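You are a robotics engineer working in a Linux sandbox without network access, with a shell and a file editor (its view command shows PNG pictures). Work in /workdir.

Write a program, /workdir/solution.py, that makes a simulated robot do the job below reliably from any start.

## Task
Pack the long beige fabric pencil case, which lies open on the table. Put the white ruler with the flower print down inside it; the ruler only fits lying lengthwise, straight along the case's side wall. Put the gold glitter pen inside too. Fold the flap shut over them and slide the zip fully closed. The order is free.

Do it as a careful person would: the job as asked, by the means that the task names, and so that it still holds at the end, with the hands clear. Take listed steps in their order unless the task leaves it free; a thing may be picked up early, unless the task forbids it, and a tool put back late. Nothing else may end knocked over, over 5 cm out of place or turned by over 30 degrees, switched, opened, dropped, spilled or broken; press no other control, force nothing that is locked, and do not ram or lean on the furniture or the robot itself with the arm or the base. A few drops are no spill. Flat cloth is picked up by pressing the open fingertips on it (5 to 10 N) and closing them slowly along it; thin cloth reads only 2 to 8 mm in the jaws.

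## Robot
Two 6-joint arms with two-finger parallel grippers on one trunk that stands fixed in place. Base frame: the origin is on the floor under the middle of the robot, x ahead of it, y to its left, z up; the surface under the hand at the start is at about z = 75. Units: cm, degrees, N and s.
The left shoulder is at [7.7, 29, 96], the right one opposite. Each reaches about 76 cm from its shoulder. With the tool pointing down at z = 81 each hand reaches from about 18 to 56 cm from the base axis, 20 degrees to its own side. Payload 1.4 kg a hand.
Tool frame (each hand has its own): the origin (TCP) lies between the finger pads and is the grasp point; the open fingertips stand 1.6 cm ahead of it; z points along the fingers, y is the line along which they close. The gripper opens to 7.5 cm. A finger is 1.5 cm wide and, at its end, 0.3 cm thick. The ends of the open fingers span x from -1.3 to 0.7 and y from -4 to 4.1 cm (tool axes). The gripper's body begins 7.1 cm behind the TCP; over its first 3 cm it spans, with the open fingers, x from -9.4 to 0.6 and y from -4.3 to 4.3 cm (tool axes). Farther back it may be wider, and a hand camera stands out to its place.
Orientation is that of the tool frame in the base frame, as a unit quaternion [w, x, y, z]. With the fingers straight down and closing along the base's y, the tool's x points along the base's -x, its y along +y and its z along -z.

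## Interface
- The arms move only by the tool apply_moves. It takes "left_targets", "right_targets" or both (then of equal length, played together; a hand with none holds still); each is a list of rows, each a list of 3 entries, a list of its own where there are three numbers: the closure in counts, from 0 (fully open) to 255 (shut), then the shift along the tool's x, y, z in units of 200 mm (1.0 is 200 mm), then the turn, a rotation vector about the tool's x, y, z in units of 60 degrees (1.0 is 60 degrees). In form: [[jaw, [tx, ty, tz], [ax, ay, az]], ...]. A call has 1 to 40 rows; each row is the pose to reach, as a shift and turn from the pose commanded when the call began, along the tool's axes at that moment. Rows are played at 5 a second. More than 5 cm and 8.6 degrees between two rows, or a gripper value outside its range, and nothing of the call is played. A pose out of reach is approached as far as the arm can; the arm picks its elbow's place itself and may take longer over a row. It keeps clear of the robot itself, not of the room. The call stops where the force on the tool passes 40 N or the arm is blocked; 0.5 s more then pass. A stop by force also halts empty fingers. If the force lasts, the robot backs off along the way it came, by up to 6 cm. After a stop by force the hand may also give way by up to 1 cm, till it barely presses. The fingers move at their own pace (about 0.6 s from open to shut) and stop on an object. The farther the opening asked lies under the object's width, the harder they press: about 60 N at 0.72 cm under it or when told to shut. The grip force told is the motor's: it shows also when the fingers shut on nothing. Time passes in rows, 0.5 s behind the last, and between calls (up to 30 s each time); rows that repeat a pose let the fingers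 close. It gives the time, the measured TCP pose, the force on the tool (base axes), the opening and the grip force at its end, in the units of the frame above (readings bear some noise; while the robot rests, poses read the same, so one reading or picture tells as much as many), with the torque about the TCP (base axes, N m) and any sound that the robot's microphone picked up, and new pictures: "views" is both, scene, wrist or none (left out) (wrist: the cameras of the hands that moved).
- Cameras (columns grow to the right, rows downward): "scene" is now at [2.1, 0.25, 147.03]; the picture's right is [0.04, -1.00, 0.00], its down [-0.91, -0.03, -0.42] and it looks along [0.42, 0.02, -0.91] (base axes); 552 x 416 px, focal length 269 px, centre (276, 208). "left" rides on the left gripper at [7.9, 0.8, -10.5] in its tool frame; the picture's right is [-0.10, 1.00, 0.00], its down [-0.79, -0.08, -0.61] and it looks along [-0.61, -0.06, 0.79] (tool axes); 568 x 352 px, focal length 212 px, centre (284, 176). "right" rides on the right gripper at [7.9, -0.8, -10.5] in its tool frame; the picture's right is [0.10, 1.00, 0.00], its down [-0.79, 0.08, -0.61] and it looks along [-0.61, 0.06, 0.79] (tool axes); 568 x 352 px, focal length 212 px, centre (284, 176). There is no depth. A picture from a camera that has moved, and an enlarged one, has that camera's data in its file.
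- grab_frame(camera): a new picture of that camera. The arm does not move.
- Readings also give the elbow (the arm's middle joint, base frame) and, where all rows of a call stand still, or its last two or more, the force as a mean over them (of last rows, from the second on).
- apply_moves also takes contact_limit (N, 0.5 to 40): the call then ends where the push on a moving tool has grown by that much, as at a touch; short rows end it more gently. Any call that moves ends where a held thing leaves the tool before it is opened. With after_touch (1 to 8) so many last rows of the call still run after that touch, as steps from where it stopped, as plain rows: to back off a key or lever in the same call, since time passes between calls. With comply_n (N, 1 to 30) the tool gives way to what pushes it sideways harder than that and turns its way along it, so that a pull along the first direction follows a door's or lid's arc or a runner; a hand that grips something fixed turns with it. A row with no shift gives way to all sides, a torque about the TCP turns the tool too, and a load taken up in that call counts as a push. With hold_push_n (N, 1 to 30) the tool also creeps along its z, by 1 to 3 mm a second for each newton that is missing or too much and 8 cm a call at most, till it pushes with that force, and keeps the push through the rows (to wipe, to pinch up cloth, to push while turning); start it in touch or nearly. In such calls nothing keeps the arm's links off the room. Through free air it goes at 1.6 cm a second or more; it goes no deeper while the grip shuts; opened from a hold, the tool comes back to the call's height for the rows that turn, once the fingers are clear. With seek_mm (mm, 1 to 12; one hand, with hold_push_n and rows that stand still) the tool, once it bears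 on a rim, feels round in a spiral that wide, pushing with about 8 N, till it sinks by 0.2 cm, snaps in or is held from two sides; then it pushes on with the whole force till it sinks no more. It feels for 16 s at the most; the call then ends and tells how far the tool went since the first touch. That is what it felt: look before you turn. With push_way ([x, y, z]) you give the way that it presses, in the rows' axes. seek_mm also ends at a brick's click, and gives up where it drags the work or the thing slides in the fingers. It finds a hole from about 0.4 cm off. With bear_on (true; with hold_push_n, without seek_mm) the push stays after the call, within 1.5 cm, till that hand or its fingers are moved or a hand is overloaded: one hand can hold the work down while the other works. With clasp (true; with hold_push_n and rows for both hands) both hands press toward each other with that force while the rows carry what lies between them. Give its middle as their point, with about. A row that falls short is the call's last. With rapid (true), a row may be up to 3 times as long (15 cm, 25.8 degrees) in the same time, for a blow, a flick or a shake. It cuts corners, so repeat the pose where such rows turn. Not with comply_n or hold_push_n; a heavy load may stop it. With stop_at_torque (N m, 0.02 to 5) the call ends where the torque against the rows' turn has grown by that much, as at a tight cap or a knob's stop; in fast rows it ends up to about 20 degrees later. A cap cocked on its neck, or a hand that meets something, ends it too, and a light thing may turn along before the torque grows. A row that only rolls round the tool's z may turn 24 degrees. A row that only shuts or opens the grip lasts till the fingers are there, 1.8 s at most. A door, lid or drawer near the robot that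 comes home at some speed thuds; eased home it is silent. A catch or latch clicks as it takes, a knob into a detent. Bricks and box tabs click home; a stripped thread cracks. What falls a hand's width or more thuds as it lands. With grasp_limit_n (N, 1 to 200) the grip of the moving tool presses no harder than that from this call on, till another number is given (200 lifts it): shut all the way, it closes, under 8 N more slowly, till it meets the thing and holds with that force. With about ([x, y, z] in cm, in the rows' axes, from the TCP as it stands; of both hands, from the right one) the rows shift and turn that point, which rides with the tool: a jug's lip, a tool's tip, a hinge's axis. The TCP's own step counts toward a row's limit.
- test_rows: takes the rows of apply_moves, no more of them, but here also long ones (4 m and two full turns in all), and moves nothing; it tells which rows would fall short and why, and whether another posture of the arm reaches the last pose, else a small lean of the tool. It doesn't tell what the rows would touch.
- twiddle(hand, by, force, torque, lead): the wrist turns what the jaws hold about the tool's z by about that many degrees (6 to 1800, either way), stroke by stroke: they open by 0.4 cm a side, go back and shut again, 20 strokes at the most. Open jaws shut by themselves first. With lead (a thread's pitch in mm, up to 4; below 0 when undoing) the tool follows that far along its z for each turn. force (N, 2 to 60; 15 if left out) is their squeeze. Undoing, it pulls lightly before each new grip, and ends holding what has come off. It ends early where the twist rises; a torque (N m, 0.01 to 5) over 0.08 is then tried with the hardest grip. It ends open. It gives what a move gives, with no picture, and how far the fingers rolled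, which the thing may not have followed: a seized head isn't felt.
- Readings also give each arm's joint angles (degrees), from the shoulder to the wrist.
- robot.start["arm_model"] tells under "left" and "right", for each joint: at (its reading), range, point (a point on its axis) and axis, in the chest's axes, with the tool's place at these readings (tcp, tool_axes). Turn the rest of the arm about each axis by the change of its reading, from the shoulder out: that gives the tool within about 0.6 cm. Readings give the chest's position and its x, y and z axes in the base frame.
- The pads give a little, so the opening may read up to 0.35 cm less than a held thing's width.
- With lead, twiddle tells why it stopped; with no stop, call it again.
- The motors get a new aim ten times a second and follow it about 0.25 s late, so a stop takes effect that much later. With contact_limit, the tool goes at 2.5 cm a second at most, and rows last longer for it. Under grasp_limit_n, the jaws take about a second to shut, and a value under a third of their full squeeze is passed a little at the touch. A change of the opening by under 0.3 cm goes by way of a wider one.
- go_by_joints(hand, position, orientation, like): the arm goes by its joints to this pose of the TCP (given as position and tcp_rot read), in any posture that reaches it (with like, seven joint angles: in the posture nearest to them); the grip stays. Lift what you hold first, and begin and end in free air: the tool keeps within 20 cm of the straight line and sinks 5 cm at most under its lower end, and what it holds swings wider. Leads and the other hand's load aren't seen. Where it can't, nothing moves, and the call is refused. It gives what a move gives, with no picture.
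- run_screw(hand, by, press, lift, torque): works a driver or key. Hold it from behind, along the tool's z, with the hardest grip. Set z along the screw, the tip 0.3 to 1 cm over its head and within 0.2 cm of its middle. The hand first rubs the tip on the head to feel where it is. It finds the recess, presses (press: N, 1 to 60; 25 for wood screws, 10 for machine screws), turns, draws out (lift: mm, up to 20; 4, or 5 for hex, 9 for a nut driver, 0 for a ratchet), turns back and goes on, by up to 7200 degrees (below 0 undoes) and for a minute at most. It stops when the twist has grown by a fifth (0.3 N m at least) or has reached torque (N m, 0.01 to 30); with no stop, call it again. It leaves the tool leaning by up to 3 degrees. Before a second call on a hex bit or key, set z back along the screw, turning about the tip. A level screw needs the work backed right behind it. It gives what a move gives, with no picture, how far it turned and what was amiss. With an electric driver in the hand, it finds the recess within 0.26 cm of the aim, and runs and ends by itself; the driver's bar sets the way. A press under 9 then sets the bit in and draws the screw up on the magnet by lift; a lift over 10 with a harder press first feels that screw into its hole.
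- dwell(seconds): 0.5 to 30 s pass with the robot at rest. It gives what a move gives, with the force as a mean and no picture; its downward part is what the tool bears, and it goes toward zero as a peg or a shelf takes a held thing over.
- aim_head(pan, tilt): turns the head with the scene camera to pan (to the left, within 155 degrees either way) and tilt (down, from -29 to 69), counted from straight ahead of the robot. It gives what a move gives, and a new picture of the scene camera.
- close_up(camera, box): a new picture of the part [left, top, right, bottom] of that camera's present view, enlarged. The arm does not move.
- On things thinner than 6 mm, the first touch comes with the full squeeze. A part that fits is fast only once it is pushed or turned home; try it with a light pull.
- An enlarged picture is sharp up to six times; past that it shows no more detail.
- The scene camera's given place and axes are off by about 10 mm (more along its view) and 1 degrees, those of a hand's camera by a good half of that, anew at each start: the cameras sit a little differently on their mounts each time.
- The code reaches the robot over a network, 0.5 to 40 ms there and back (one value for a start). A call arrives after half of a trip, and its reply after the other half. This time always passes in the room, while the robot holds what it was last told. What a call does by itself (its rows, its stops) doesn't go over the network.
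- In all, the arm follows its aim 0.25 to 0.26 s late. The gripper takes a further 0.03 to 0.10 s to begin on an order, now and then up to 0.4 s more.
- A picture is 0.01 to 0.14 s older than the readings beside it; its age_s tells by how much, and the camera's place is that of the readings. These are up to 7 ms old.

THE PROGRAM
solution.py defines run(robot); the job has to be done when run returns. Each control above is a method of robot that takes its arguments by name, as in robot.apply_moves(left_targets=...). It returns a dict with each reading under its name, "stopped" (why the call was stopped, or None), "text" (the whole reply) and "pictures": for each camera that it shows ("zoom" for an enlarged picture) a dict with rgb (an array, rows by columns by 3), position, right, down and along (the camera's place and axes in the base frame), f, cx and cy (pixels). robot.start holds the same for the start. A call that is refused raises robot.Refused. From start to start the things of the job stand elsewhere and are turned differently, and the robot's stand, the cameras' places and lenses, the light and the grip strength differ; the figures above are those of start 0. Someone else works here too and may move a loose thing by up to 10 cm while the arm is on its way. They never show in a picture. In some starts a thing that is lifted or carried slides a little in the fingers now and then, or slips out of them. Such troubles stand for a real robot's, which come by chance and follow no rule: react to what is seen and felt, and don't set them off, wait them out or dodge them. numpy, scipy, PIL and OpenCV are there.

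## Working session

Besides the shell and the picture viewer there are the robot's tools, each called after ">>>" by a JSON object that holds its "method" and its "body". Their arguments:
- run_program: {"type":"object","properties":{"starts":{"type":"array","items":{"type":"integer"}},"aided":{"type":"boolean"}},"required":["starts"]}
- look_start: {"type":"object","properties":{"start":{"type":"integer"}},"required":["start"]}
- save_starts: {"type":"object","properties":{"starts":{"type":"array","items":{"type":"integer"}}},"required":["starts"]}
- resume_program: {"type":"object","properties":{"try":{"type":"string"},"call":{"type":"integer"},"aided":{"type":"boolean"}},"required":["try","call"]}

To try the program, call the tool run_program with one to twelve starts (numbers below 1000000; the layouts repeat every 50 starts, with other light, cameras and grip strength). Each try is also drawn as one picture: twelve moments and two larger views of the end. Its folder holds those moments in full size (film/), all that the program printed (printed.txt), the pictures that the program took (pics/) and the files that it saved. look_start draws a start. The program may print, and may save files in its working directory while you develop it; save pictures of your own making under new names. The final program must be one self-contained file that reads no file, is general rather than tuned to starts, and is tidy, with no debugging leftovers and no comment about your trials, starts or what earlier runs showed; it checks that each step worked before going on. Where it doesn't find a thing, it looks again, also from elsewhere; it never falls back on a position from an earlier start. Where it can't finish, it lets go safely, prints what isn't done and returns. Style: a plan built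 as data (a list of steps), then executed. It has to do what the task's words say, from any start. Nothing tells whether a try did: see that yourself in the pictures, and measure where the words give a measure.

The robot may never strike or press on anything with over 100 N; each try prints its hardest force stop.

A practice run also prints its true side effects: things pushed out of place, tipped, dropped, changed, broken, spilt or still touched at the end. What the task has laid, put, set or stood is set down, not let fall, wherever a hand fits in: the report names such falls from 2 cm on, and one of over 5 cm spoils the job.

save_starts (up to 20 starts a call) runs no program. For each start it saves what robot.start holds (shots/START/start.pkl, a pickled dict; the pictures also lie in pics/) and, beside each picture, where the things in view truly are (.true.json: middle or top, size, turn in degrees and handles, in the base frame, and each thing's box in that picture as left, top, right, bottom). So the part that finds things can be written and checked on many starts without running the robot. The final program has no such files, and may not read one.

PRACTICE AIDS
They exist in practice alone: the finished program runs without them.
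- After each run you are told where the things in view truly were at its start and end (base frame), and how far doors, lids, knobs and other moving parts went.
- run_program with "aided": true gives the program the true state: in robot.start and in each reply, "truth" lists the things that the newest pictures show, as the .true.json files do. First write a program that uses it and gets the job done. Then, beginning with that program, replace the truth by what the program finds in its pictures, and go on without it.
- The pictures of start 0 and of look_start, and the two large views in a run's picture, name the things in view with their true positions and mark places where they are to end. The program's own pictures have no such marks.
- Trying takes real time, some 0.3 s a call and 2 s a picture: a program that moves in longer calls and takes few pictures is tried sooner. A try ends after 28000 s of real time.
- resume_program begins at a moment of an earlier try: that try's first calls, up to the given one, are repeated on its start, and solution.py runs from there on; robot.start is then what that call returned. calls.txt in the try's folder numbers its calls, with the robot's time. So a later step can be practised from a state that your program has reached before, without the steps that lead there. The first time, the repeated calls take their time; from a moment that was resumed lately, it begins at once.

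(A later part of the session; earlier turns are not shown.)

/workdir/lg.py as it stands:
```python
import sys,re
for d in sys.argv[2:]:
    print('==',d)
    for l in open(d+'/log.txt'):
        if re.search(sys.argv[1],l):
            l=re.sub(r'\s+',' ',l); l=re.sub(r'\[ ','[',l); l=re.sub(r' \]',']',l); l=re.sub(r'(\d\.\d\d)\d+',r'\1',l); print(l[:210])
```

```bash
cd /workdir && ls && wc -l src/*.py && python lg.py 'hover|plan|meeting|gripped|lifted|met|taken|sight|Trying' runs/041_start420 | cut -c1-260 | head -80
```

```text
ba.pkl
ba.py
ba2.pkl
ba2.py
build.py
dat.py
ed.py
ev.py
ev2.py
ex1.py
ex10.py
ex11.py
ex12.py
ex13.py
ex14.py
ex15.py
ex16.py
ex2.py
ex3.py
ex4.py
ex5.py
ex6.py
ex7.py
ex8.py
ex9.py
fin.py
fin2.py
final_038.py
fingers.pkl
fr.py
lay.py
laytab.py
lg.py
lib0.py
m.png
m2.png
mont.py
ov.py
pics
plot.py
reach.py
reach2.py
runs
shots
shp.py
sl.py
solution.py
src
src_036
src_v1
src_v2
start0
t1.py
t10.py
t11.py
t12.py
t13.py
t14.py
t15.py
t16.py
t17.py
t18.py
t19.py
t2.py
t20.py
t21.py
t22.py
t23.py
t24.py
t25.py
t26.py
t27.py
t3.py
t4.py
t40.py
t41.py
t42.py
t43.pkl
t43.py
t44.py
t45.py
t5.py
t6.py
t7.py
t8.py
t9.py
tab.py
views.pkl
  109 src/a_base.py
  280 src/b_vision.py
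  200 src/c_arm.py
  183 src/d_find.py
  182 src/e_carry.py
   90 src/f_pack.py
  262 src/g_close.py
   62 src/h_run.py
   64 src/z_dev.py
 1432 total
== runs/041_start420
 sight ruler l q 1.00 change [-0.26 0.31 -0.21] [-0.01 0.37 0.72] err [0.87 -0.71 0.21] 
hover (6.5, 1) 0.1 2.1 
 sight ruler l q 0.99 change [0.14 0.14 -0.02] [-0.02 -0.01 0.16] err [0.72 -0.85 0.23] 
 [92s] gripped l gap 3.01 miss [0.09 0.04 0.67] | ruler in case [9.92 -7.8 0.1] z[0. 0.2] yaw 70 tilt 0 err(tool) [-0.62 -0.87 -0.4] | case [-0.98 -0.53 0.] -1 t0 flap 110.0 zip 16.0 
 [94s] lifted l gap 3.01 miss [-0.14 0.02 -0.3] | ruler in case [10.08 -8.22 6.8] z[6.7 7.] yaw 68 tilt 0 err(tool) [-0.56 -0.83 -0.24] | case [-1.25 -0.21 0.] 1 t0 flap 110.0 zip 16.0 
ruler plan 38 0 right (0, 10, 180, 15) 
meeting 17.67 [37. 0. 83.5] [35. 9. -24.] room 14.09 
 sight ruler r q 1.00 change [-0.32 0.06 -0.17] [0.01 0.52 0.56] err [0.81 -0.37 0.18] 
hover (3.5, 2) 9.2 5.5 
 sight ruler r q 1.00 change [0.17 0.01 -0.08] [0.02 0.54 -0.36] err [0.64 -0.37 0.26] 
 [126s] gripped r gap 3.03 miss [0.07 -0.29 0.66] | ruler in case [6.69 7.87 0.1] z[0. 0.2] yaw 6 tilt 0 err(tool) [-0.57 -0.58 -0.25] | case [-7.74 6.17 0.] 47 t0 flap 110.0 zip 16.0 
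 [128s] lifted r gap 3.03 miss [-0.03 -0.09 -0.42] | ruler in case [6.81 7.69 6.6] z[6.4 6.7] yaw 6 tilt 0 err(tool) [-0.57 -0.58 -0.17] | case [-7.74 6.17 0.] 47 t0 flap 110.0 zip 16.0 
 [135s] met r gap 3.03 miss [0.25 -0.07 -0.11] | ruler in case [7.51 7.77 8.8] z[5.8 11.8] yaw -23 tilt 36 err(tool) [-0.64 -0.01 -0.45] | case [-7.74 6.17 0.] 47 t0 flap 110.0 zip 16.0 
 [139s] taken l gap 0.09 miss [0. 0.01 -0.01] | ruler in case [7.53 7.57 8.6] z[5.4 11.8] yaw -22 tilt 37 err(tool) [-0.67 -0.29 0.09] | case [-7.74 6.17 0.] 47 t0 flap 110.0 zip 16.0 
 sight case l q 0.16 change [0.06 4.42 -0.08] [0.01 -0.1 -7.09] err [-7.95 0.77 0.09] 
Trying to put the ruler into the case: the case is not where it was 
ruler plan 38 0 right (0, 10, 180, 15) 
meeting 11.54 [42. 18. 83.5] [57. 14. -7.] room 8.71 
 sight ruler r q 1.00 change [-0.11 -0.47 -0.17] [-0.01 0.44 1.04] err [0.78 -0.46 0.18] 
hover (3.5, 2) 4.0 3.5 
 sight ruler r q 1.00 change [0.13 -0.06 -0.09] [0.01 0.45 -0.16] err [0.65 -0.4 0.27] 
 [188s] gripped r gap 3.04 miss [-0.01 -0.13 0.68] | ruler in case [3.64 10.08 0.1] z[0. 0.2] yaw 11 tilt 0 err(tool) [-0.66 -0.57 -0.25] | case [-0.92 0.47 0.] 1 t0 flap 108.8 
 [190s] lifted r gap 3.04 miss [-0.16 -0.07 -0.21] | ruler in case [3.84 10.12 6.8] z[6.6 6.9] yaw 10 tilt 0 err(tool) [-0.61 -0.63 -0.18] | case [-0.92 0.47 0.] 1 t0 flap 108.8 
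 [197s] met r gap 3.04 miss [-0. 0.08 0.25] | ruler in case [5.09 -9.4 9.] z[5.7 12.3] yaw -10 tilt 58 err(tool) [-0.85 -0.14 -0.78] | case [-0.92 0.47 0.] 1 t0 flap 108.8 
 [201s] taken l gap 0.10 miss [-0. 0.02 -0.03] | ruler in case [5.05 -9.72 8.9] z[5.5 12.3] yaw -9 tilt 59 err(tool) [-0.89 -0.65 0.18] | case [-0.92 0.47 0.] 1 t0 flap 108.8 
 sight case l q 0.97 change [0.08 0.38 0.11] [0.29 -0.64 0.9] err [-0.98 0.12 -0.09] 
Trying to put the ruler into the case: the ruler does not go in 
ruler plan 6 0 left (0, 10, 180, 15) 
meeting 12.58 [37. 30. 83.5] [-33. -6. 19.] room 19.74 
 sight ruler l q 1.00 change [-0.21 0.23 -0.2] [-0.01 0.32 0.28] err [0.09 -1.08 0.2] 
hover (3.5, 2) 9.5 7.5 
 sight ruler l q 0.99 change [0.08 0.1 -0.07] [-0.01 0.12 0.11] err [0.02 -1.18 0.27] 
 [259s] gripped l gap 3.00 miss [0.04 -0.05 0.64] | ruler in case [6.6 -19.29 0.1] z[0. 0.2] yaw 76 tilt 0 err(tool) [-0.09 -1.21 -0.39] | case [-0.94 0.54 0.] 1 t0 flap 108.8 
 [261s] lifted l gap 3.00 miss [0.09 -0.03 -0.1] | ruler in case [6.6 -19.29 7.] z[6.9 7.2] yaw 76 tilt 0 err(tool) [-0.05 -1.17 -0.28] | case [-0.94 0.54 0.] 1 t0 flap 108.8 
 [269s] met l gap 3.00 miss [-0.03 0.05 -0.04] | ruler in case [12.5 -20.8 8.8] z[7.9 9.8] yaw 31 tilt 33 err(tool) [-0.94 -0.79 0.24] | case [-0.94 0.54 0.] 1 t0 flap 108.8 
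 [274s] taken r gap 0.12 miss [0.04 0.16 0.03] | ruler in case [12.58 -20.68 8.6] z[7.6 9.7] yaw 31 tilt 33 err(tool) [-0.9 -0.55 -0.6] | case [-0.94 0.54 0.] 1 t0 flap 108.8 
 sight case r q 0.95 change [-0.08 0.18 -0.02] [-0.13 -0.18 1.15] err [-0.84 0.37 0.02] 
pen plan 21 180 left (20, -20, 180) 
 sight pen l q 0.95 change [1.51 -1.18 -0.13] [0. 0.32 0.39] err [0.77 0.19 0.18] 
hover (3.5, 2) 17.5 18.9 
 sight pen l q 0.95 change [0.73 0.22 -0.26] [0. 0.33 0.33] err [0.04 -0.02 0.44] 
 [314s] gripped l gap 0.96 miss [0.29 -0.41 2.39] | pen in case [-0.79 25.01 0.6] z[0. 1.3] yaw -1 tilt 0 err(tool) [0.32 0.22 0.01] | case [-0.77 0.49 0.02] -0 t0 flap 108.9 zip 16.0 
 [316s] lifted l gap 0.96 miss [-0.83 1.31 -1.12] | pen in case [0.97 23.31 5.1] z[4.1 6.1] yaw -1 tilt 4 err(tool) [0.89 0.44 0.6] | case [-0.77 0.49 0.02] -0 t0 flap 108.9 zip 16.0 
 sight case l q 0.96 change [0.21 0.15 0.08] [0.42 -0.14 0.24] err [-0.97 0.36 -0.06] 
 sight case l q 0.92 change [0.31 0.13 0.14] [0.17 -0.53 -0.29] err [-1.27 0.22 -0.19] 
 sight case l q 0.94 change [-0.12 -0.01 0.03] [0.05 -0.11 -0.25] err [-1.18 0.32 -0.23] 
 sight case l q 0.86 change [1.84 -0.02 0.03] [0.03 -0.05 0.22] err [-3.02 0.35 -0.26] 
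 sight case l q 0.99 change [-2.32 0.17 -0.37] [0.17 0.02 -0.38] err [-0.71 0.18 0.1] 
 sight case r q 0.82 change [0.39 0.01 0.05] [-0.03 0.09 -1.53] err [-1.1 0.13 0.06] 
 sight case l q 0.97 change [-0.08 0.05 0.03] [-0.02 -0.2 0.98] err [-1.03 0.2 0.03] 
 sight case l q 0.98 change [-0.24 0.43 -0.15] [0.05 0.2 0.89] err [-0.74 -0. 0.17] 
 sight case r q 0.92 change [0.49 -0.81 0.04] [0.03 0.04 -1.03] err [-1.24 0.79 0.13] 
 sight case l q 0.86 change [-0.3 0.57 0.07] [-0.09 -0.27 1.32] err [-0.93 0.23 0.07] 
 sight case l q 0.97 change [0.07 0.24 -0.08] [0.09 0.12 -0.93] err [-0.71 0.04 0.14] 
```

```bash
cd /workdir && cat src/e_carry.py src/h_run.py
```

```text
from d_find import *

# ---------------------------------------- picking up and carrying

CARRY_HEIGHT = 7.0
PITCHES = (-10, 0, 10, 20, 30)
Grasp = collections.namedtuple('Grasp', 'along opening width force')
GRASPS = {'ruler': Grasp(0.0, 4.7, 3.0, 18), 'pen': Grasp(-4.5, 3.5, 1.0, 25)}


def clearance(job, pose, gap):
    """How far a hand in this pose, with its jaws at this gap, stays from the case and its open flap."""
    local = carry(inv(job.places['case']) @ pose, np.vstack([fingers(gap), Arm.HOUSING]))
    return norm(np.maximum(np.maximum([-9.2, -4.0, -1.0] - local, local - [9.2, 2.4, 4.8]), 0), axis=1).min()


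def room_around(job, name, pose):
    """How far a thing in this pose is from the other things, seen from above."""
    def axis(pose):
        return carry(pose, np.outer(np.linspace(-8, 8, 9), [1, 0, 0]))[:, :2]

    return min(cdist(axis(pose), axis(job.places[other])).min() for other in job.loose if other != name)


def rate_pick(job, arm, name, lying, along, pitch):
    """How well the arm can grip a thing that lies so, at this point along it and with the hand pitched so."""
    poses = [lying @ hand(along - back, 0, z, pitch) for back, z in ((0, 0), (0, -1), (2, 4), (3, 10))]
    room = clearance(job, poses[0], GRASPS[name].opening)
    return arm.ease(poses) - abs(pitch) / 2 - 6 * max(1.5 - room, 0) if room > 0.15 else -np.inf


def pick(job, arm, name, flip, along, pitch):
    """Grips the thing across its width with the fingertips on the desk, and lifts it."""
    grasp = GRASPS[name]
    job.places[name] = job.places[name] @ turn(z=flip)

    def above(z, back=0):
        return job.places[name] @ hand(along - back, 0, z, pitch)

    arm.aim_jaws(7.5)
    arm.travel(above(10, 3))
    sight(job, arm, name, 5)
    hover = (3.5, 2) if clearance(job, above(3.5, 2), 7.5) > 1.5 else (6.5, 1)
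    print('hover', hover, round(clearance(job, above(3.5, 2), 7.5), 1), round(clearance(job, above(0), grasp.opening), 1))  # DEV
    arm.settle(above(*hover))
    sight(job, arm, name)
    require(apart(arm.goal, above(*hover))[0] < 1.5, f'the {name} has moved')
    arm.grip(grasp.opening)
    arm.settle(above(1.5))
    arm.line(above(-0.4), step=0.6, free=False)
    arm.press(0.7, 1.5)
    arm.grip(0, grasp.force)
    require(abs(arm.gap - grasp.width) < 0.4, f'the fingers missed the {name}')
    arm.load, arm.held, arm.width = name, inv(hand(along, 0, 0, pitch)), arm.gap
    note(job, 'gripped', arm)  # DEV
    arm.follow(between(arm.goal, above(1.2), 0.7, 5) + between(above(1.2), above(CARRY_HEIGHT), 2, 5))
    note(job, 'lifted', arm)  # DEV
    require(arm.holds, f'the {name} slipped out')


def clutter(job, spot, eye=None):
    """How much the desk's colours stand out at and around a thing in this spot: under it, or behind it for the eye."""
    points = carry(spot, np.mgrid[-10:11, -4:5, 0:1].reshape(3, -1).T)
    if eye is not None:
        points = eye + (points - eye) * (eye[2] - DESK) / np.maximum(eye[2] - points[:, 2:], 0.1)
    colours = sample(job.scene.soft, job.scene.project(carry(inv(job.scene_error), points)))
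    return abs(colours - np.median(colours, 0)).max(1)


def set_down(job, arm, rate=lambda spot: 0):
    """Lays what the hand holds on a bare part of the desk."""
    name = arm.load

    def rated(spot, lean):
        pose = spot @ turn(x=lean) @ inv(arm.held)
        pose = shift(z=-arm.height(pose)) @ pose
        ease = arm.ease([pose, shift(z=CARRY_HEIGHT) @ pose])
        if ease < 0 or clearance(job, pose, arm.gap) < 1:
            return -np.inf, spot, pose
        return ease + rate(spot) - clutter(job, spot).max() / 3 - apart(pose, arm.pose)[0] / 4, spot, pose

    lean = min((0, 65, -65), key=lambda lean: (turn(x=lean) @ inv(arm.held))[2, 2])
    spots = [shift(x, y, DESK) @ turn(z=z)
             for x in range(34, 47, 4) for y in range(-28, 29, 4) for z in range(0, 360, 30)]
    rating, spot, pose = best(rated(spot, lean) for spot in spots if room_around(job, name, spot) > 9)
    print('set down', name, round(rating) if rating > -1e9 else rating, spot[:2, 3], round(heading(spot)), lean)  # DEV
    require(rating > -np.inf, f'there is no place to lay the {name}')
    arm.travel(shift(z=CARRY_HEIGHT) @ pose)
    arm.line(shift(z=0.5) @ pose)
    arm.press(0.4, 2.5)
    arm.load, job.places[name] = None, spot
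    arm.grip(arm.gap + 1.5)
    arm.line(shift(z=CARRY_HEIGHT + 2) @ pose)
    arm.park()


def choose_way(job, name, puts):
    """The best of the puts (rating, arm, pitch, ...), with the end to pick the thing by.

    Where none goes with the way the thing lies, the thing is first laid where one does.
    """
    def rated(lying):
        return best((put[0] + rate_pick(job, put[1], name, lying @ turn(z=flip), GRASPS[name].along, put[2])
                     - abs(heading(lying @ turn(z=flip))) / 30, flip, put) for put in puts for flip in (0, 180))

    puts = [put for put in puts if put[0] > -np.inf]
    require(puts, 'the case is out of reach')
    if rated(job.places[name])[0] == -np.inf:
        picks = itertools.product(job.arms, (0, 180), (0, -3, 3, -5.5, 5.5), PITCHES)
        rating, arm, *way = best((rate_pick(job, arm, name, job.places[name] @ turn(z=flip), along, pitch) - abs(along),
                                  arm, flip, along, pitch) for arm, flip, along, pitch in picks)
        print('relay', name, rating, arm.side, way)  # DEV
        require(rating > -np.inf, f'the {name} is out of reach')
        pick(job, arm, name, *way)
        set_down(job, arm, lambda spot: rated(spot)[0])
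    rating, flip, put = rated(job.places[name])
    print(name, 'plan', round(rating), flip, put[1].side, put[2:])  # DEV
    return flip, *put[1:]


def on_edge(giver):
    """From the ruler's frame to one whose z runs across its face toward the hand that takes it from the giver."""
    return shift(z=0.1) @ turn(x=90 * SIDES[giver.side])


def face_grip(pitch):
    """The grip on the faces of the ruler on edge, just under its upper edge."""
    return hand(-4, 0, 0.35, pitch)


def meeting_place(job, giver, gives, taker, takes):
    """Where both hands, gripping so, can hold the ruler: near where it lies, and over the bare desk."""
    def rated(pose):
        near = norm(pose[:2, 3] - job.places['ruler'][:2, 3]) / 3 + 3 * max(9 - room_around(job, 'ruler', pose), 0)
        grips = [(giver, [pose @ gives, pose @ gives @ shift(x=1, z=-9)]),
                 (taker, [pose @ takes, pose @ takes @ shift(z=-8)])]
        if min(carry(poses[0], arm.HOUSING)[:, 2].min() for arm, poses in grips) < DESK + 6.5:
            return -np.inf, pose
        behind = clutter(job, pose, (grips[0][1][1] @ giver.mount)[:3, 3]).mean()
        return min(arm.ease(poses) for arm, poses in grips) - near - behind / 4, pose

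    rating, pose = best(rated(shift(x, y, DESK + z) @ turn(z=yaw) @ turn(y=-tilt) @ turn(x=-roll * SIDES[giver.side]))
                        for z in (8.5, 12) for x in (42, 37, 47) for y in range(-30, 31, 6) for yaw in (0, -20, 20)
                        for tilt in (0, -15, 15) for roll in (45, 33, 57))
    print('meeting', rating, pose[:3, 3], rotation_vector(pose).round(), 'room', room_around(job, 'ruler', pose))  # DEV
    require(rating > -np.inf, 'the hands can not meet')
    return pose


def take_ruler(job, giver, flip, pitch, taker_pitch):
    """Picks the ruler up by its edges and passes it to the other hand, which grips its faces."""
    taker, takes = job.other(giver), on_edge(giver) @ face_grip(taker_pitch)
    meeting = meeting_place(job, giver, hand(0, 0, 0, pitch), taker, takes)
    waiting, sign = meeting @ takes @ shift(z=-8), SIDES[taker.side]
    waiting[1, 3] = sign * max(sign * waiting[1, 3], sign * job.places['ruler'][1, 3] + 24, sign * meeting[1, 3] + 18)
    taker.aim_jaws(2.5)
    if taker.ease([waiting]) > 0:
        taker.travel(waiting)
    pick(job, giver, 'ruler', flip, 0, pitch)
    giver.travel(meeting @ inv(giver.held))
    measure_load(giver, giver, [1, 0.03, 0.2, 0.3, 4, 0.3])
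    taker.travel(giver.pose @ giver.held @ takes @ shift(z=-8))
    require(giver.holds, 'the ruler slipped out')
    grip = giver.pose @ giver.held @ takes
    taker.settle(grip @ shift(z=-2.5), 0.3)
    taker.settle(grip, step=1.0)
    note(job, 'met', giver)  # DEV
    taker.grip(0.9)
    with contextlib.suppress(Trouble):
        taker.grip(0, 25)
    if taker.gap > 0.3:
        taker.grip(0)
    require(0.05 < taker.gap < 0.3, 'the second hand missed the ruler')
    taker.load, taker.held, taker.width = 'ruler', inv(takes), taker.gap
    giver.load = None
    giver.grip(6)
    note(job, 'taken', taker)  # DEV
    giver.aim_jaws(7.5)
    giver.line(giver.goal @ shift(z=-4), giver.goal @ shift(x=1, z=-9))
    measure_load(taker, giver, [1, 0.6, 0.3, 1, 1, 4])
    giver.park()
    return taker
from g_close import *


# ---------------------------------------- the plan

def clear_hands(job):
    """Lays down what the hands still hold, and takes them away from the things."""
    job.reply = job.robot.dwell(seconds=0.5)
    for arm in job.arms:
        if arm.load and not arm.holds:
            job.places[arm.load], arm.load = arm.pose @ arm.held, None
    for arm in sorted(job.arms, key=lambda arm: arm.load is not None):
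        with contextlib.suppress(Trouble):
            if arm.height(arm.pose) < 13:
                if not arm.load:
                    arm.grip(arm.gap + 0.7)
                arm.goal = arm.pose
                arm.line(arm.goal @ shift(z=-5), step=1.0, free=False)
        with contextlib.suppress(Trouble):
            arm.line(shift(z=max(CARRY_HEIGHT - arm.height(arm.goal), 0)) @ arm.goal)
        if arm.load:
            set_down(job, arm)
        arm.park()


# What each step is for, the step, and how many tries it gets.
PLAN = [('find the case, the ruler and the pen', survey, 3),
        ('measure the arms against the case', calibrate, 4),
        ('put the ruler into the case', pack_ruler, 25),
        ('put the pen into the case', pack_pen, 15),
        ('fold the flap shut', fold_flap, 4),
        ('close the zip', close_zip, 12),
        ('leave the case in its place', put_back, 3),
        ('take the hands away', clear_hands, 3)]


def attempt(job, task, step, tries):
    """Does a step; after a trouble it clears the hands, looks at the desk anew and tries again."""
    for count in range(tries):
        try:
            if count:
                clear_hands(job)
                survey(job)
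            step(job)
            return True
        except (Trouble, job.robot.Refused) as trouble:
            print(f'Trying to {task}: {trouble}')
            say(f'[{job.reply["t"]:.0f}] {step.__name__}: {str(trouble)[:100]}'); dev_trouble(job)  # DEV
    return False


def run(robot):
    job = Job(robot)
    dev_start(job)  # DEV
    for index, (task, step, tries) in enumerate(PLAN):
        if not attempt(job, task, step, tries):
            attempt(job, *PLAN[-1])
            print('Not done:', '; '.join(task for task, _, _ in PLAN[index:-1]))
            dev_end(job)  # DEV
            return
    print('The ruler and the pen are in the case, and its zip is closed.')
    dev_end(job)  # DEV
```

```bash
cd /workdir && cat src/a_base.py src/c_arm.py src/d_find.py
```

```text
"""Packs the ruler and the pen into the pencil case, folds its flap shut and closes its zip.

Poses are 4 x 4 matrices in the base frame; units are cm, degrees and N. A thing's frame has its origin on the desk
under its middle, and its x along its length. The zip closes toward the case's +x, and the flap is on its -y side.
"""
import collections
import contextlib
import itertools

import cv2
import numpy as np
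from scipy.ndimage import gaussian_filter
from scipy.optimize import least_squares
from scipy.spatial.distance import cdist
from scipy.spatial.transform import Rotation

DESK = 75.0
TIP = 1.6  # from the TCP to the fingertips
inv, norm = np.linalg.inv, np.linalg.norm


# ---------------------------------------- poses and the arms' geometry

def shift(x=0.0, y=0.0, z=0.0):
    pose = np.eye(4)
    pose[:3, 3] = x, y, z
    return pose


def turn(x=0.0, y=0.0, z=0.0):
    """The pose turned by this rotation vector, in degrees."""
    pose = np.eye(4)
    pose[:3, :3] = cv2.Rodrigues(np.radians([float(x), float(y), float(z)]))[0]
    return pose


def frame(position, axes):
    pose = shift(*position)
    pose[:3, :3] = axes
    return pose


def carry(pose, points):
    """The points, given in the pose's frame, in the frame that the pose is given in."""
    return np.asarray(points, float) @ pose[:3, :3].T + pose[:3, 3]


def rotation_vector(pose):
    return Rotation.from_matrix(pose[:3, :3]).as_rotvec(degrees=True)


def apart(a, b):
    """Distance and angle between two poses."""
    return norm(a[:3, 3] - b[:3, 3]), norm(rotation_vector(inv(a) @ b))


SIDES = {'left': 1, 'right': -1}
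UPPER_ARM, FOREARM, ELBOW_BEND, WRIST_LINK = 26.4, 25.22, 13.76, 7.4
WRIST = np.array([-4.4, 0.0, -16.63])  # where the last two joints' axes meet, in the tool's frame
UP = np.array([0.0, 0.0, 1.0])


def arm_root(side):
    return np.array([6.0, 30.0 * SIDES[side], 96.0])


def solve(side, pose):
    """The joint angles (swing, shoulder, elbow, pitch, yaw, roll) that bring the tool to this pose."""
    wrist = carry(pose, WRIST) - arm_root(side)
    swing = np.arctan2(wrist[1], wrist[0])
    out = np.array([np.cos(swing), np.sin(swing), 0.0])
    x, y, z = pose[:3, :3].T
    yaw = np.arcsin(np.clip(z[1] * out[0] - z[0] * out[1], -1, 1))
    dip = np.arctan2(z @ out, z[2]) % (2 * np.pi)
    far, high = wrist @ out - 2 - WRIST_LINK * np.sin(dip), wrist[2] - WRIST_LINK * np.cos(dip)
    span = np.hypot(far, high)
    bend = np.arccos(np.clip((span ** 2 - UPPER_ARM ** 2 - FOREARM ** 2) / (2 * UPPER_ARM * FOREARM), -1, 1))
    shoulder = np.arctan2(far, high) - np.arctan2(FOREARM * np.sin(bend), UPPER_ARM + FOREARM * np.cos(bend))
    elbow = bend + np.radians(ELBOW_BEND)
    across = out * np.cos(dip) - UP * np.sin(dip)
    return np.degrees([swing, shoulder, elbow, dip - shoulder - elbow, yaw, np.arctan2(y @ across, x @ across)])


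def forearm(side, q):
    """The pose of the forearm's far end at these joint angles."""
    swing, shoulder, elbow = q[:3]
    pose = shift(*arm_root(side)) @ turn(z=swing) @ shift(x=2) @ turn(y=shoulder) @ shift(z=UPPER_ARM)
    return pose @ turn(y=elbow - ELBOW_BEND) @ shift(z=FOREARM)


def place(side, q):
    """The tool's pose at these joint angles."""
    pitch, yaw, roll = q[3:]
    wrist = forearm(side, q) @ turn(y=pitch + ELBOW_BEND) @ shift(z=WRIST_LINK)
    return wrist @ turn(x=-yaw) @ turn(z=-roll) @ shift(*-WRIST)


def between(a, b, step, angle):
    """Evenly spaced poses from a (left out) to b."""
    distance, twist = apart(a, b)
    count = int(max(distance / step, twist / angle)) + 1
    vector = rotation_vector(inv(a) @ b)
    return [frame(a[:3, 3] + t * (b[:3, 3] - a[:3, 3]), (a @ turn(*(t * vector)))[:3, :3])
            for t in np.arange(1, count + 1) / count]


def hand(x, y, z, pitch=0):
    """The tool pointing down with its fingertips here and its camera toward -x; pitch lowers the camera."""
    return shift(x, y, z) @ turn(y=180 - pitch) @ shift(z=-TIP)
from b_vision import *


# ---------------------------------------- moving an arm

class Trouble(Exception):
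    """A step went wrong in a way that a new try may mend."""


def require(condition, trouble):
    if not condition:
        raise Trouble(trouble)


class Arm:
    """One arm. Its poses are true ones: those of the joint readings plus their measured offsets."""

    PLAY = np.array([0.22, 0.56, 0.40, 0.22, 0.27, 0.26])  # how far friction makes each joint trail its command
    STIFFNESS = np.array([70, 70, 70, 11.5, 10.5, 10])  # N m a radian
    MOST_GIVE = 8.8  # a joint that is farther than this from its command may count as blocked
    HOUSING = np.array([[x, y, z] for x, z in ((-9.4, -7.1), (0.6, -7.1), (7, -8), (10.5, -10))
                        for y in (-4.3, 0, 4.3)])  # the underside of the gripper's body and its camera
    BALLS = np.array([[0, 0, 0.6, 1.0], [-1.2, 0, -2, 2.0], [-2, 0, -4.5, 3.0], [-4.4, 0, -13, 4.0],
                      [-4.4, 0, -18, 5.0], [3, 0, -12, 2.5], [8.5, 0, -10.5, 3.0]]
                     + [[x, y, -8.6, 2.8] for x in (-7, -2) for y in (-2, 2)])

    def __init__(self, job, side):
        self.job, self.robot, self.side = job, job.robot, side
        self.offsets, self.mount = np.zeros(6), MOUNTS[side]
        self.jaw = 0
        self.balked = []  # poses that the arm has failed to reach
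        self.load, self.held, self.width = None, None, None  # what it holds, its pose in the hand, and the jaws' gap
        self.forget_command()
        self.goal = self.pose

    def forget_command(self):
        self.command, self.slack, self.drift = self.read, np.zeros(6), np.zeros(6)

    def reading(self, name):
        return self.job.reply[f'{self.side}_{name}']

    @property
    def read(self):
        w, x, y, z = self.reading('tcp_rot')
        return frame(self.reading('position'), Rotation.from_quat([x, y, z, w]).as_matrix())

    @property
    def angles(self):
        return solve(self.side, self.read)

    @property
    def pose(self):
        return place(self.side, self.angles + self.offsets)

    @property
    def gap(self):
        return self.reading('finger_gap')

    @property
    def holds(self):
        return self.load is not None and abs(self.gap - self.width) < min(0.4, 0.6 * self.width)

    def joints(self, pose):
        return solve(self.side, pose) - self.offsets

    def give(self, pose, force):
        """How far each soft joint gives way when the fingertips push with this force in this pose."""
        q = solve(self.side, pose)
        tips = np.array([carry(place(self.side, q + step), [0, 0, TIP]) for step in np.eye(7, 6)])
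        torques = np.degrees((tips[:6] - tips[6]) / 100) @ force
        return np.degrees(torques / self.STIFFNESS)

    def strained(self, pose, force):
        """The pose to aim for, so that the fingertips push with this force where they are."""
        give = self.give(pose, force)
        return place(self.side, solve(self.side, pose) + give * min(1, self.MOST_GIVE / abs(give).max()))

    def ease(self, poses):
        """The room (up to 20) that these poses leave to the joints' limits and the trunk; -inf if it is too little.

        Poses like those that the arm has failed to reach rate lower.
        """
        q = np.array([self.joints(pose) for pose in poses])
        trunk = min((carry(pose, [WRIST, self.mount[:3, 3]])[:, 0] - [21, 19]).min() for pose in poses)
        room = min(q[:, 2].min() - 31, 165 - q[:, 2].max(), ([88, 88, 118] - abs(q[:, 3:])).min(), 4 * trunk)
        unlike = [min(norm((pose - bad) * [1, 1, 1, 0.05]) for pose in poses) for bad in self.balked]
        return min(room, 20) - 25 * np.exp(-2 * np.square(unlike)).sum() if room >= 4 else -np.inf

    def height(self, pose):
        """How high over the desk the lowest part of the hand and its load is in this pose."""
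        parts = [self.HOUSING, fingers(self.gap)] + ([carry(self.held, CORNERS[self.load])] if self.load else [])
        return carry(pose, np.vstack(parts))[:, 2].min() - DESK

    def balls(self, pose):
        """Balls (x, y, z, radius) that enclose the hand and the forearm in this pose."""
        lower = carry(forearm(self.side, self.joints(pose)), np.outer([0, -6, -12, -18], UP))
        return np.r_[np.c_[carry(pose, self.BALLS[:, :3]), self.BALLS[:, 3]], np.c_[lower, np.full(4, 4.5)]]

    def send(self, commands, **options):
        """Plays the commanded poses as rows."""
        for first in range(0, len(commands), 40):
            part = commands[first:first + 40]
            steps = [inv(self.command) @ pose for pose in part]
            rows = [[self.jaw, (step[:3, 3] / 20).tolist(), (rotation_vector(step) / 60).tolist()] for step in steps]
            reply = self.job.reply = self.robot.apply_moves(**{self.side + '_targets': rows}, **options)
            self.command = part[-1]
            if reply['stopped'] or 'out of reach' in reply['text']:
                print('   >>', reply['stopped'], [l[:230] for l in reply['text'].split('\n') if 'reach' in l])  # DEV
                for arm in self.job.arms if reply['stopped'] else [self]:
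                    arm.forget_command()
                distance, angle = apart(self.read, commands[-1])
                if reply['stopped'] or distance > 2 or angle > 5:
                    self.goal, why = self.pose, reply['stopped'] or 'out of reach'
                    if 'left the tool' not in why:
                        self.balked.append(commands[-1])
                    raise Trouble(f'the {self.side} arm stopped short: {why}')

    def follow(self, path, free=True):
        """Follows the poses, leading each joint by its friction. In free air it learns what lag is left."""
        q, commands, last = self.angles, [], self.command
        for pose in path:
            before, q = q, self.joints(pose)
            self.slack = np.clip(self.slack + np.sign(q - before) * np.maximum(abs(q - before) - 0.06, 0) / 0.08, -1, 1)
            command = place(self.side, q + self.PLAY * self.slack + self.drift)
            commands += between(last, command, 4.8, 8.4)
            last = command
        self.goal = path[-1]
        self.send(commands)
        if free:
            self.drift += np.clip(np.where(abs(self.slack) > 0.9, 0.6, 0.3) * (q - self.angles), -0.5, 0.5)

    def line(self, *poses, step=2.0, free=True):
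        """Goes straight from pose to pose."""
        self.follow([p for a, b in zip((self.goal,) + poses, poses) for p in between(a, b, step, 3 * step)], free)

    def miss(self):
        """Where the fingertips are, from where they should be."""
        return carry(self.pose, [0, 0, TIP]) - carry(self.goal, [0, 0, TIP])

    def correct(self, within=0.12):
        """Corrects until the fingertips are this near to where they should be."""
        for _ in range(3):
            if norm(self.miss()) > within or apart(self.pose, self.goal)[1] > 4 * within:
                self.follow([self.goal])

    def settle(self, pose, within=0.12, step=2.0):
        self.line(pose, step=step)
        self.correct(within)

    def press(self, depth, limit):
        """Goes down, by the limit at most, until the command lies this deep under what the fingertips meet."""
        while self.miss()[2] < depth - 0.1 and limit > 0:
            step = min(depth - self.miss()[2], limit)
            self.line(shift(z=-step) @ self.goal, step=0.5, free=False)
            limit -= step

    def push(self, force, move=(0, 0, 0)):
        """Pushes with this force on what the fingertips touch, while they move by so much and until the next move."""
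        here = self.pose
        way = [self.strained(pose, force) for pose in between(here, shift(*move) @ here, 0.5, 1)]
        self.follow(between(here, self.strained(here, force), 1.5, 4) + way, free=False)
        self.goal = self.pose

    def travel(self, pose):
        """A long move: the joints turn evenly, the TCP keeps as straight as the reach allows, nothing swings low."""
        here, q0, q1 = self.pose, solve(self.side, self.pose), solve(self.side, pose)
        count = int(max(apart(here, pose)[0] / 3.5, abs(q1 - q0).max() / 6)) + 1

        def on_way(t, straightness):
            swung = place(self.side, q0 + t * (q1 - q0))
            bent = shift(*straightness * ((1 - t) * here + t * pose - swung)[:3, 3]) @ swung
            return shift(z=max((1 - t) * self.height(here) + t * self.height(pose) - self.height(bent), 0)) @ bent

        paths = [[on_way(t, straightness) for t in np.arange(1, count + 1) / count] for straightness in (1, 0.5, 0)]
        self.follow(max(paths, key=lambda path: min(40, *(solve(self.side, pose)[2] for pose in path))))

    def park(self):
        """Goes out to its own side, clear of the desk, the other arm and the scene camera's view."""
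        sign = SIDES[self.side]
        pose = shift(20, 50 * sign, 94) @ turn(z=45 * sign) @ hand(0, 0, 0)
        if apart(self.pose, pose)[0] > 5:
            self.aim_jaws(7.5)
            self.travel(pose)

    def aim_jaws(self, gap):
        """Sets the opening that the next move will ask for."""
        self.jaw = int(round(255 * (1 - min(gap, 7.5) / 7.5)))

    def grip(self, gap, force=None):
        """Sets the jaws to this opening; a force limits how hard they then press."""
        self.aim_jaws(gap)
        self.send([self.command] * 3, **({'grasp_limit_n': force} if force else {}))

    def picture(self):
        return self.robot.grab_frame(camera=self.side)['pictures'][self.side]

    def look(self, box=None):
        """The hand camera's view, or a close-up of it, with the gripper masked."""
        picture = self.robot.close_up(camera=self.side, box=box)['pictures']['zoom'] if box else self.picture()
        return hand_view(picture, self.pose, self.mount, self.gap)
from c_arm import *
from scipy.optimize import least_squares


# ---------------------------------------- finding the things

def best(ways):
    """The way with the highest rating, which is its first entry."""
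    return max(ways, key=lambda way: way[0])


def heading(pose):
    return np.degrees(np.arctan2(pose[1, 0], pose[0, 0]))


def level(pose):
    """The pose without its tilt."""
    return shift(*pose[:3, 3]) @ turn(z=heading(pose))


class Job:
    """What is known of the robot and of the things on the desk."""

    def __init__(self, robot):
        self.robot, self.reply = robot, robot.start
        self.arms = [Arm(self, side) for side in SIDES]
        self.loose = ['case', 'ruler', 'pen']
        self.places, self.shapes = {}, dict(SHAPES)
        self.home = None  # where the case lay before the hands touched it
        self.slider = None  # where the fingers last had the slider
        self.scene, self.scene_error = None, np.eye(4)

    def other(self, arm):
        return self.arms[1 - self.arms.index(arm)]


def box_around(view, points, margin, least):
    """The part of the picture around these points, for a close-up at least this many pixels wide."""
    pixels, size = view.project(points), np.array(view.clear.shape[::-1])
    half = size * np.clip(max(np.ptp(pixels, axis=0) / size) * margin, least / size[0], 1) / 2
    middle = np.clip((pixels.min(0) + pixels.max(0)) / 2, half, size - half)
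    return np.r_[middle - half, middle + half].astype(int).tolist()


def find_on_desk(job, view, name):
    """The thing's place in the scene camera's view, checked in a close-up, or None."""
    last, found = job.places.get(name), []
    yaws, flips = (np.arange(0, 360, 6), (0, 180)) if name == 'case' else (np.arange(0, 180, 4), (0,))
    if name == 'case' and last is not None:
        yaws, flips = heading(last) + np.arange(-60, 61, 6), (0,)
    for tone, shape in itertools.product((BRIGHT, WARM), job.shapes[name]):
        rough = [hit for y in (-30, 0, 30)
                 for hit in rough_places(view, tone, shape, shift(42, y, DESK), (20, 15), yaws, 3, 0.3)]
        for score, guess in sorted(rough, key=lambda hit: -hit[0])[:3]:
            box = box_around(view, carry(guess, CORNERS[name]), 1.6, 110)
            close = View(job.robot.close_up(camera='scene', box=box)['pictures']['zoom'])
            quality, pose = best(search(close, shape, guess @ turn(z=flip), [1, 1, 0.01, 0.01, 0.01, 4], 2)
                                 for flip in flips)
            far = 0 if last is None else np.clip(apart(last, pose)[0] - 13, 0, 12)
            found.append((quality + score - far / 100, pose))
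            if quality + score > 1.7:
                break
        print('survey', name, [round(f[0], 2) for f in found])  # DEV
        if best(found)[0] > 1.5:
            break
    rating, pose = best(found)
    return pose if rating > 1.4 else None


def lost_over_slot(job, name):
    """Tells whether the thing was last known to be right over the case's opening."""
    if name == 'case' or name not in job.places:
        return False
    return (abs((inv(job.places['case']) @ job.places[name])[:2, 3] - [0, -1]) < 3).all()


def survey(job):
    """Finds the things that lie on the desk with the scene camera, turning the head if one is missing."""
    for arm in job.arms:
        arm.park()
    found = {}
    for pan, tilt in ((0, 62), (25, 55), (-25, 55)):
        view = View(job.robot.aim_head(pan=pan, tilt=tilt)['pictures']['scene'])
        job.scene = job.scene if pan else view
        for arm in job.arms:
            view.hide_balls(arm.balls(arm.pose))
        for name in job.loose:
            if found.get(name) is None:
                found[name] = find_on_desk(job, view, name)
            if found[name] is not None:
                view.hide(carry(found[name], CORNERS[name]), 1)
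                job.places[name] = job.scene_error @ found[name]
        missing = [name for name in job.loose if found[name] is None]
        if not missing:
            return
    name = missing[0]
    require(lost_over_slot(job, name), f'the {name} is not seen on the desk')
    print(f'The {name} fell at the opening of the case and is not on the desk: it is taken to be inside.')
    job.loose.remove(name)


def viewpoints(arm, case, count=5):
    """Poses that show the arm the whole case, with joint angles as unlike as can be."""
    poses = [shift(*case[:3, 3]) @ turn(x, y) @ turn(z=z) @ hand(-3.5, 0, 14.5)
             for x in range(-45, 46, 15) for y in range(-45, 46, 15) for z in range(0, 360, 30) if np.hypot(x, y) < 55]
    poses = [pose for pose in poses if arm.height(pose) > 9.5 and arm.ease([pose]) > 10]
    require(poses, f'the {arm.side} hand can get no view of the case')
    angles = np.array([arm.joints(pose) for pose in poses]) * [1, 1, 1, 1, 1, 0.5]
    chosen = [int(np.argmin([pose[2, 2] for pose in poses]))]
    while len(chosen) < count:
        chosen.append(int(norm(angles[:, None] - angles[chosen], axis=2).min(1).argmax()))
    return [poses[k] for k in sorted(chosen, key=lambda k: angles[k, 5])]


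def calibrate(job):
    """Measures the hand cameras' places and the joints' offsets from views of the case, and the case's place."""
    shots = []
    for arm in job.arms:
        for pose in viewpoints(arm, job.places['case']):
            arm.travel(pose)
            shots.append((arm, arm.angles, arm.picture()))
        arm.park()
        arm.mount, quality = find_mount(arm.side, [picture for owner, _, picture in shots if owner is arm])
        print('mount', round(quality, 2))  # DEV
        require(quality > 0.6, f'the {arm.side} camera does not show its fingers')

    def sightings(case, offsets, spread, span):
        for arm, angles, picture in shots:
            k = job.arms.index(arm)
            tool = place(arm.side, angles + offsets[k])
            quality, pose = search(hand_view(picture, tool, arm.mount, 7.5), OPEN_CASE, case, spread, span)
            yield quality, k, angles, inv(tool) @ pose

    def misses(x):
        case = guess @ shift(*x[12:14]) @ turn(z=x[14])
        for quality, k, angles, seen in found:
            miss = shift(z=-2) @ inv(case) @ place(job.arms[k].side, angles + x[6 * k:6 * k + 6]) @ seen @ shift(z=2)
            trust = np.clip(5 * quality - 3.5, 0.05, 1)
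            yield trust * np.r_[miss[:3, 3] / 0.2, rotation_vector(miss) / [1.2, 0.7, 0.4]]

    ends = [job.places['case'] @ turn(z=z) for z in (0, 180)]
    found, guess = max(((list(sightings(case, np.zeros((2, 6)), [2, 2, 1, 3, 3, 4], 5)), case) for case in ends),
                       key=lambda pair: sum(sighting[0] for sighting in pair[0]))
    prior = np.r_[np.tile([0.8, 1.8, 2.0, 2.3, 1.2, 2.0], 2), 1.5, 1.5, 2.0]
    for again in (True, False):
        x = least_squares(lambda x: np.r_[np.ravel(list(misses(x))), x / prior], np.zeros(15), loss='soft_l1').x
        case, offsets = guess @ shift(*x[12:14]) @ turn(z=x[14]), x[:12].reshape(2, 6)
        print('calibration', x.round(1), 'q', np.round([f[0] for f in found], 2), 'res', np.sqrt(np.mean(np.square(list(misses(x))), 1)).round(1))  # DEV
        if again:
            found = list(sightings(case, offsets, [0.5, 0.5, 0.5, 2, 2, 1.5], 0.6))
    require(np.median([sighting[0] for sighting in found]) > 0.8 and np.median(np.abs(list(misses(x)))) < 1.5,
            'the views of the case do not agree')
    job.scene_error = shift(*case[:3, 3] - guess[:3, 3])
    job.places = {name: job.scene_error @ pose for name, pose in job.places.items()} | {'case': case}
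    for arm, own in zip(job.arms, offsets):
        arm.offsets = own
        arm.goal = arm.pose


def sight(job, arm, name, span=3.0):
    """Takes the thing's place from the hand's camera. Returns the view and the first of its shapes that fits."""
    view = arm.look()
    if arm.load:
        view.hide(carry(arm.pose @ arm.held, CORNERS[arm.load]), 8)
    view.hide_balls(job.other(arm).balls(job.other(arm).pose))
    spread = [1, 1, 0.25, 0.7, 0.7, 3]
    fits = [(*search(view, shape, job.places[name], spread, span), shape) for shape in job.shapes[name]]
    quality, pose, shape = next(found for found in fits if found[0] > best(fits)[0] - 0.18)
    dev_sight(job, arm, name, view, quality, pose, shape)  # DEV
    require(quality > 0.7, f'the {name} is not where it was')
    job.places[name] = level(pose)
    return view, shape


def measure_load(arm, viewer, spread):
    """Measures, with the viewer's camera, how the thing lies in the arm's hand."""
    view = viewer.look()
    if viewer is not arm:
        view.hide(carry(arm.pose, fingers(arm.gap)))
    quality, pose = refine(view, SHAPES[arm.load][0], arm.pose @ arm.held, spread, 20)
    dev_load(arm, view, quality, pose)  # DEV
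    require(quality > 0.6, f'the {arm.load} is not seen in the hand')
    arm.held = inv(arm.pose) @ pose
```

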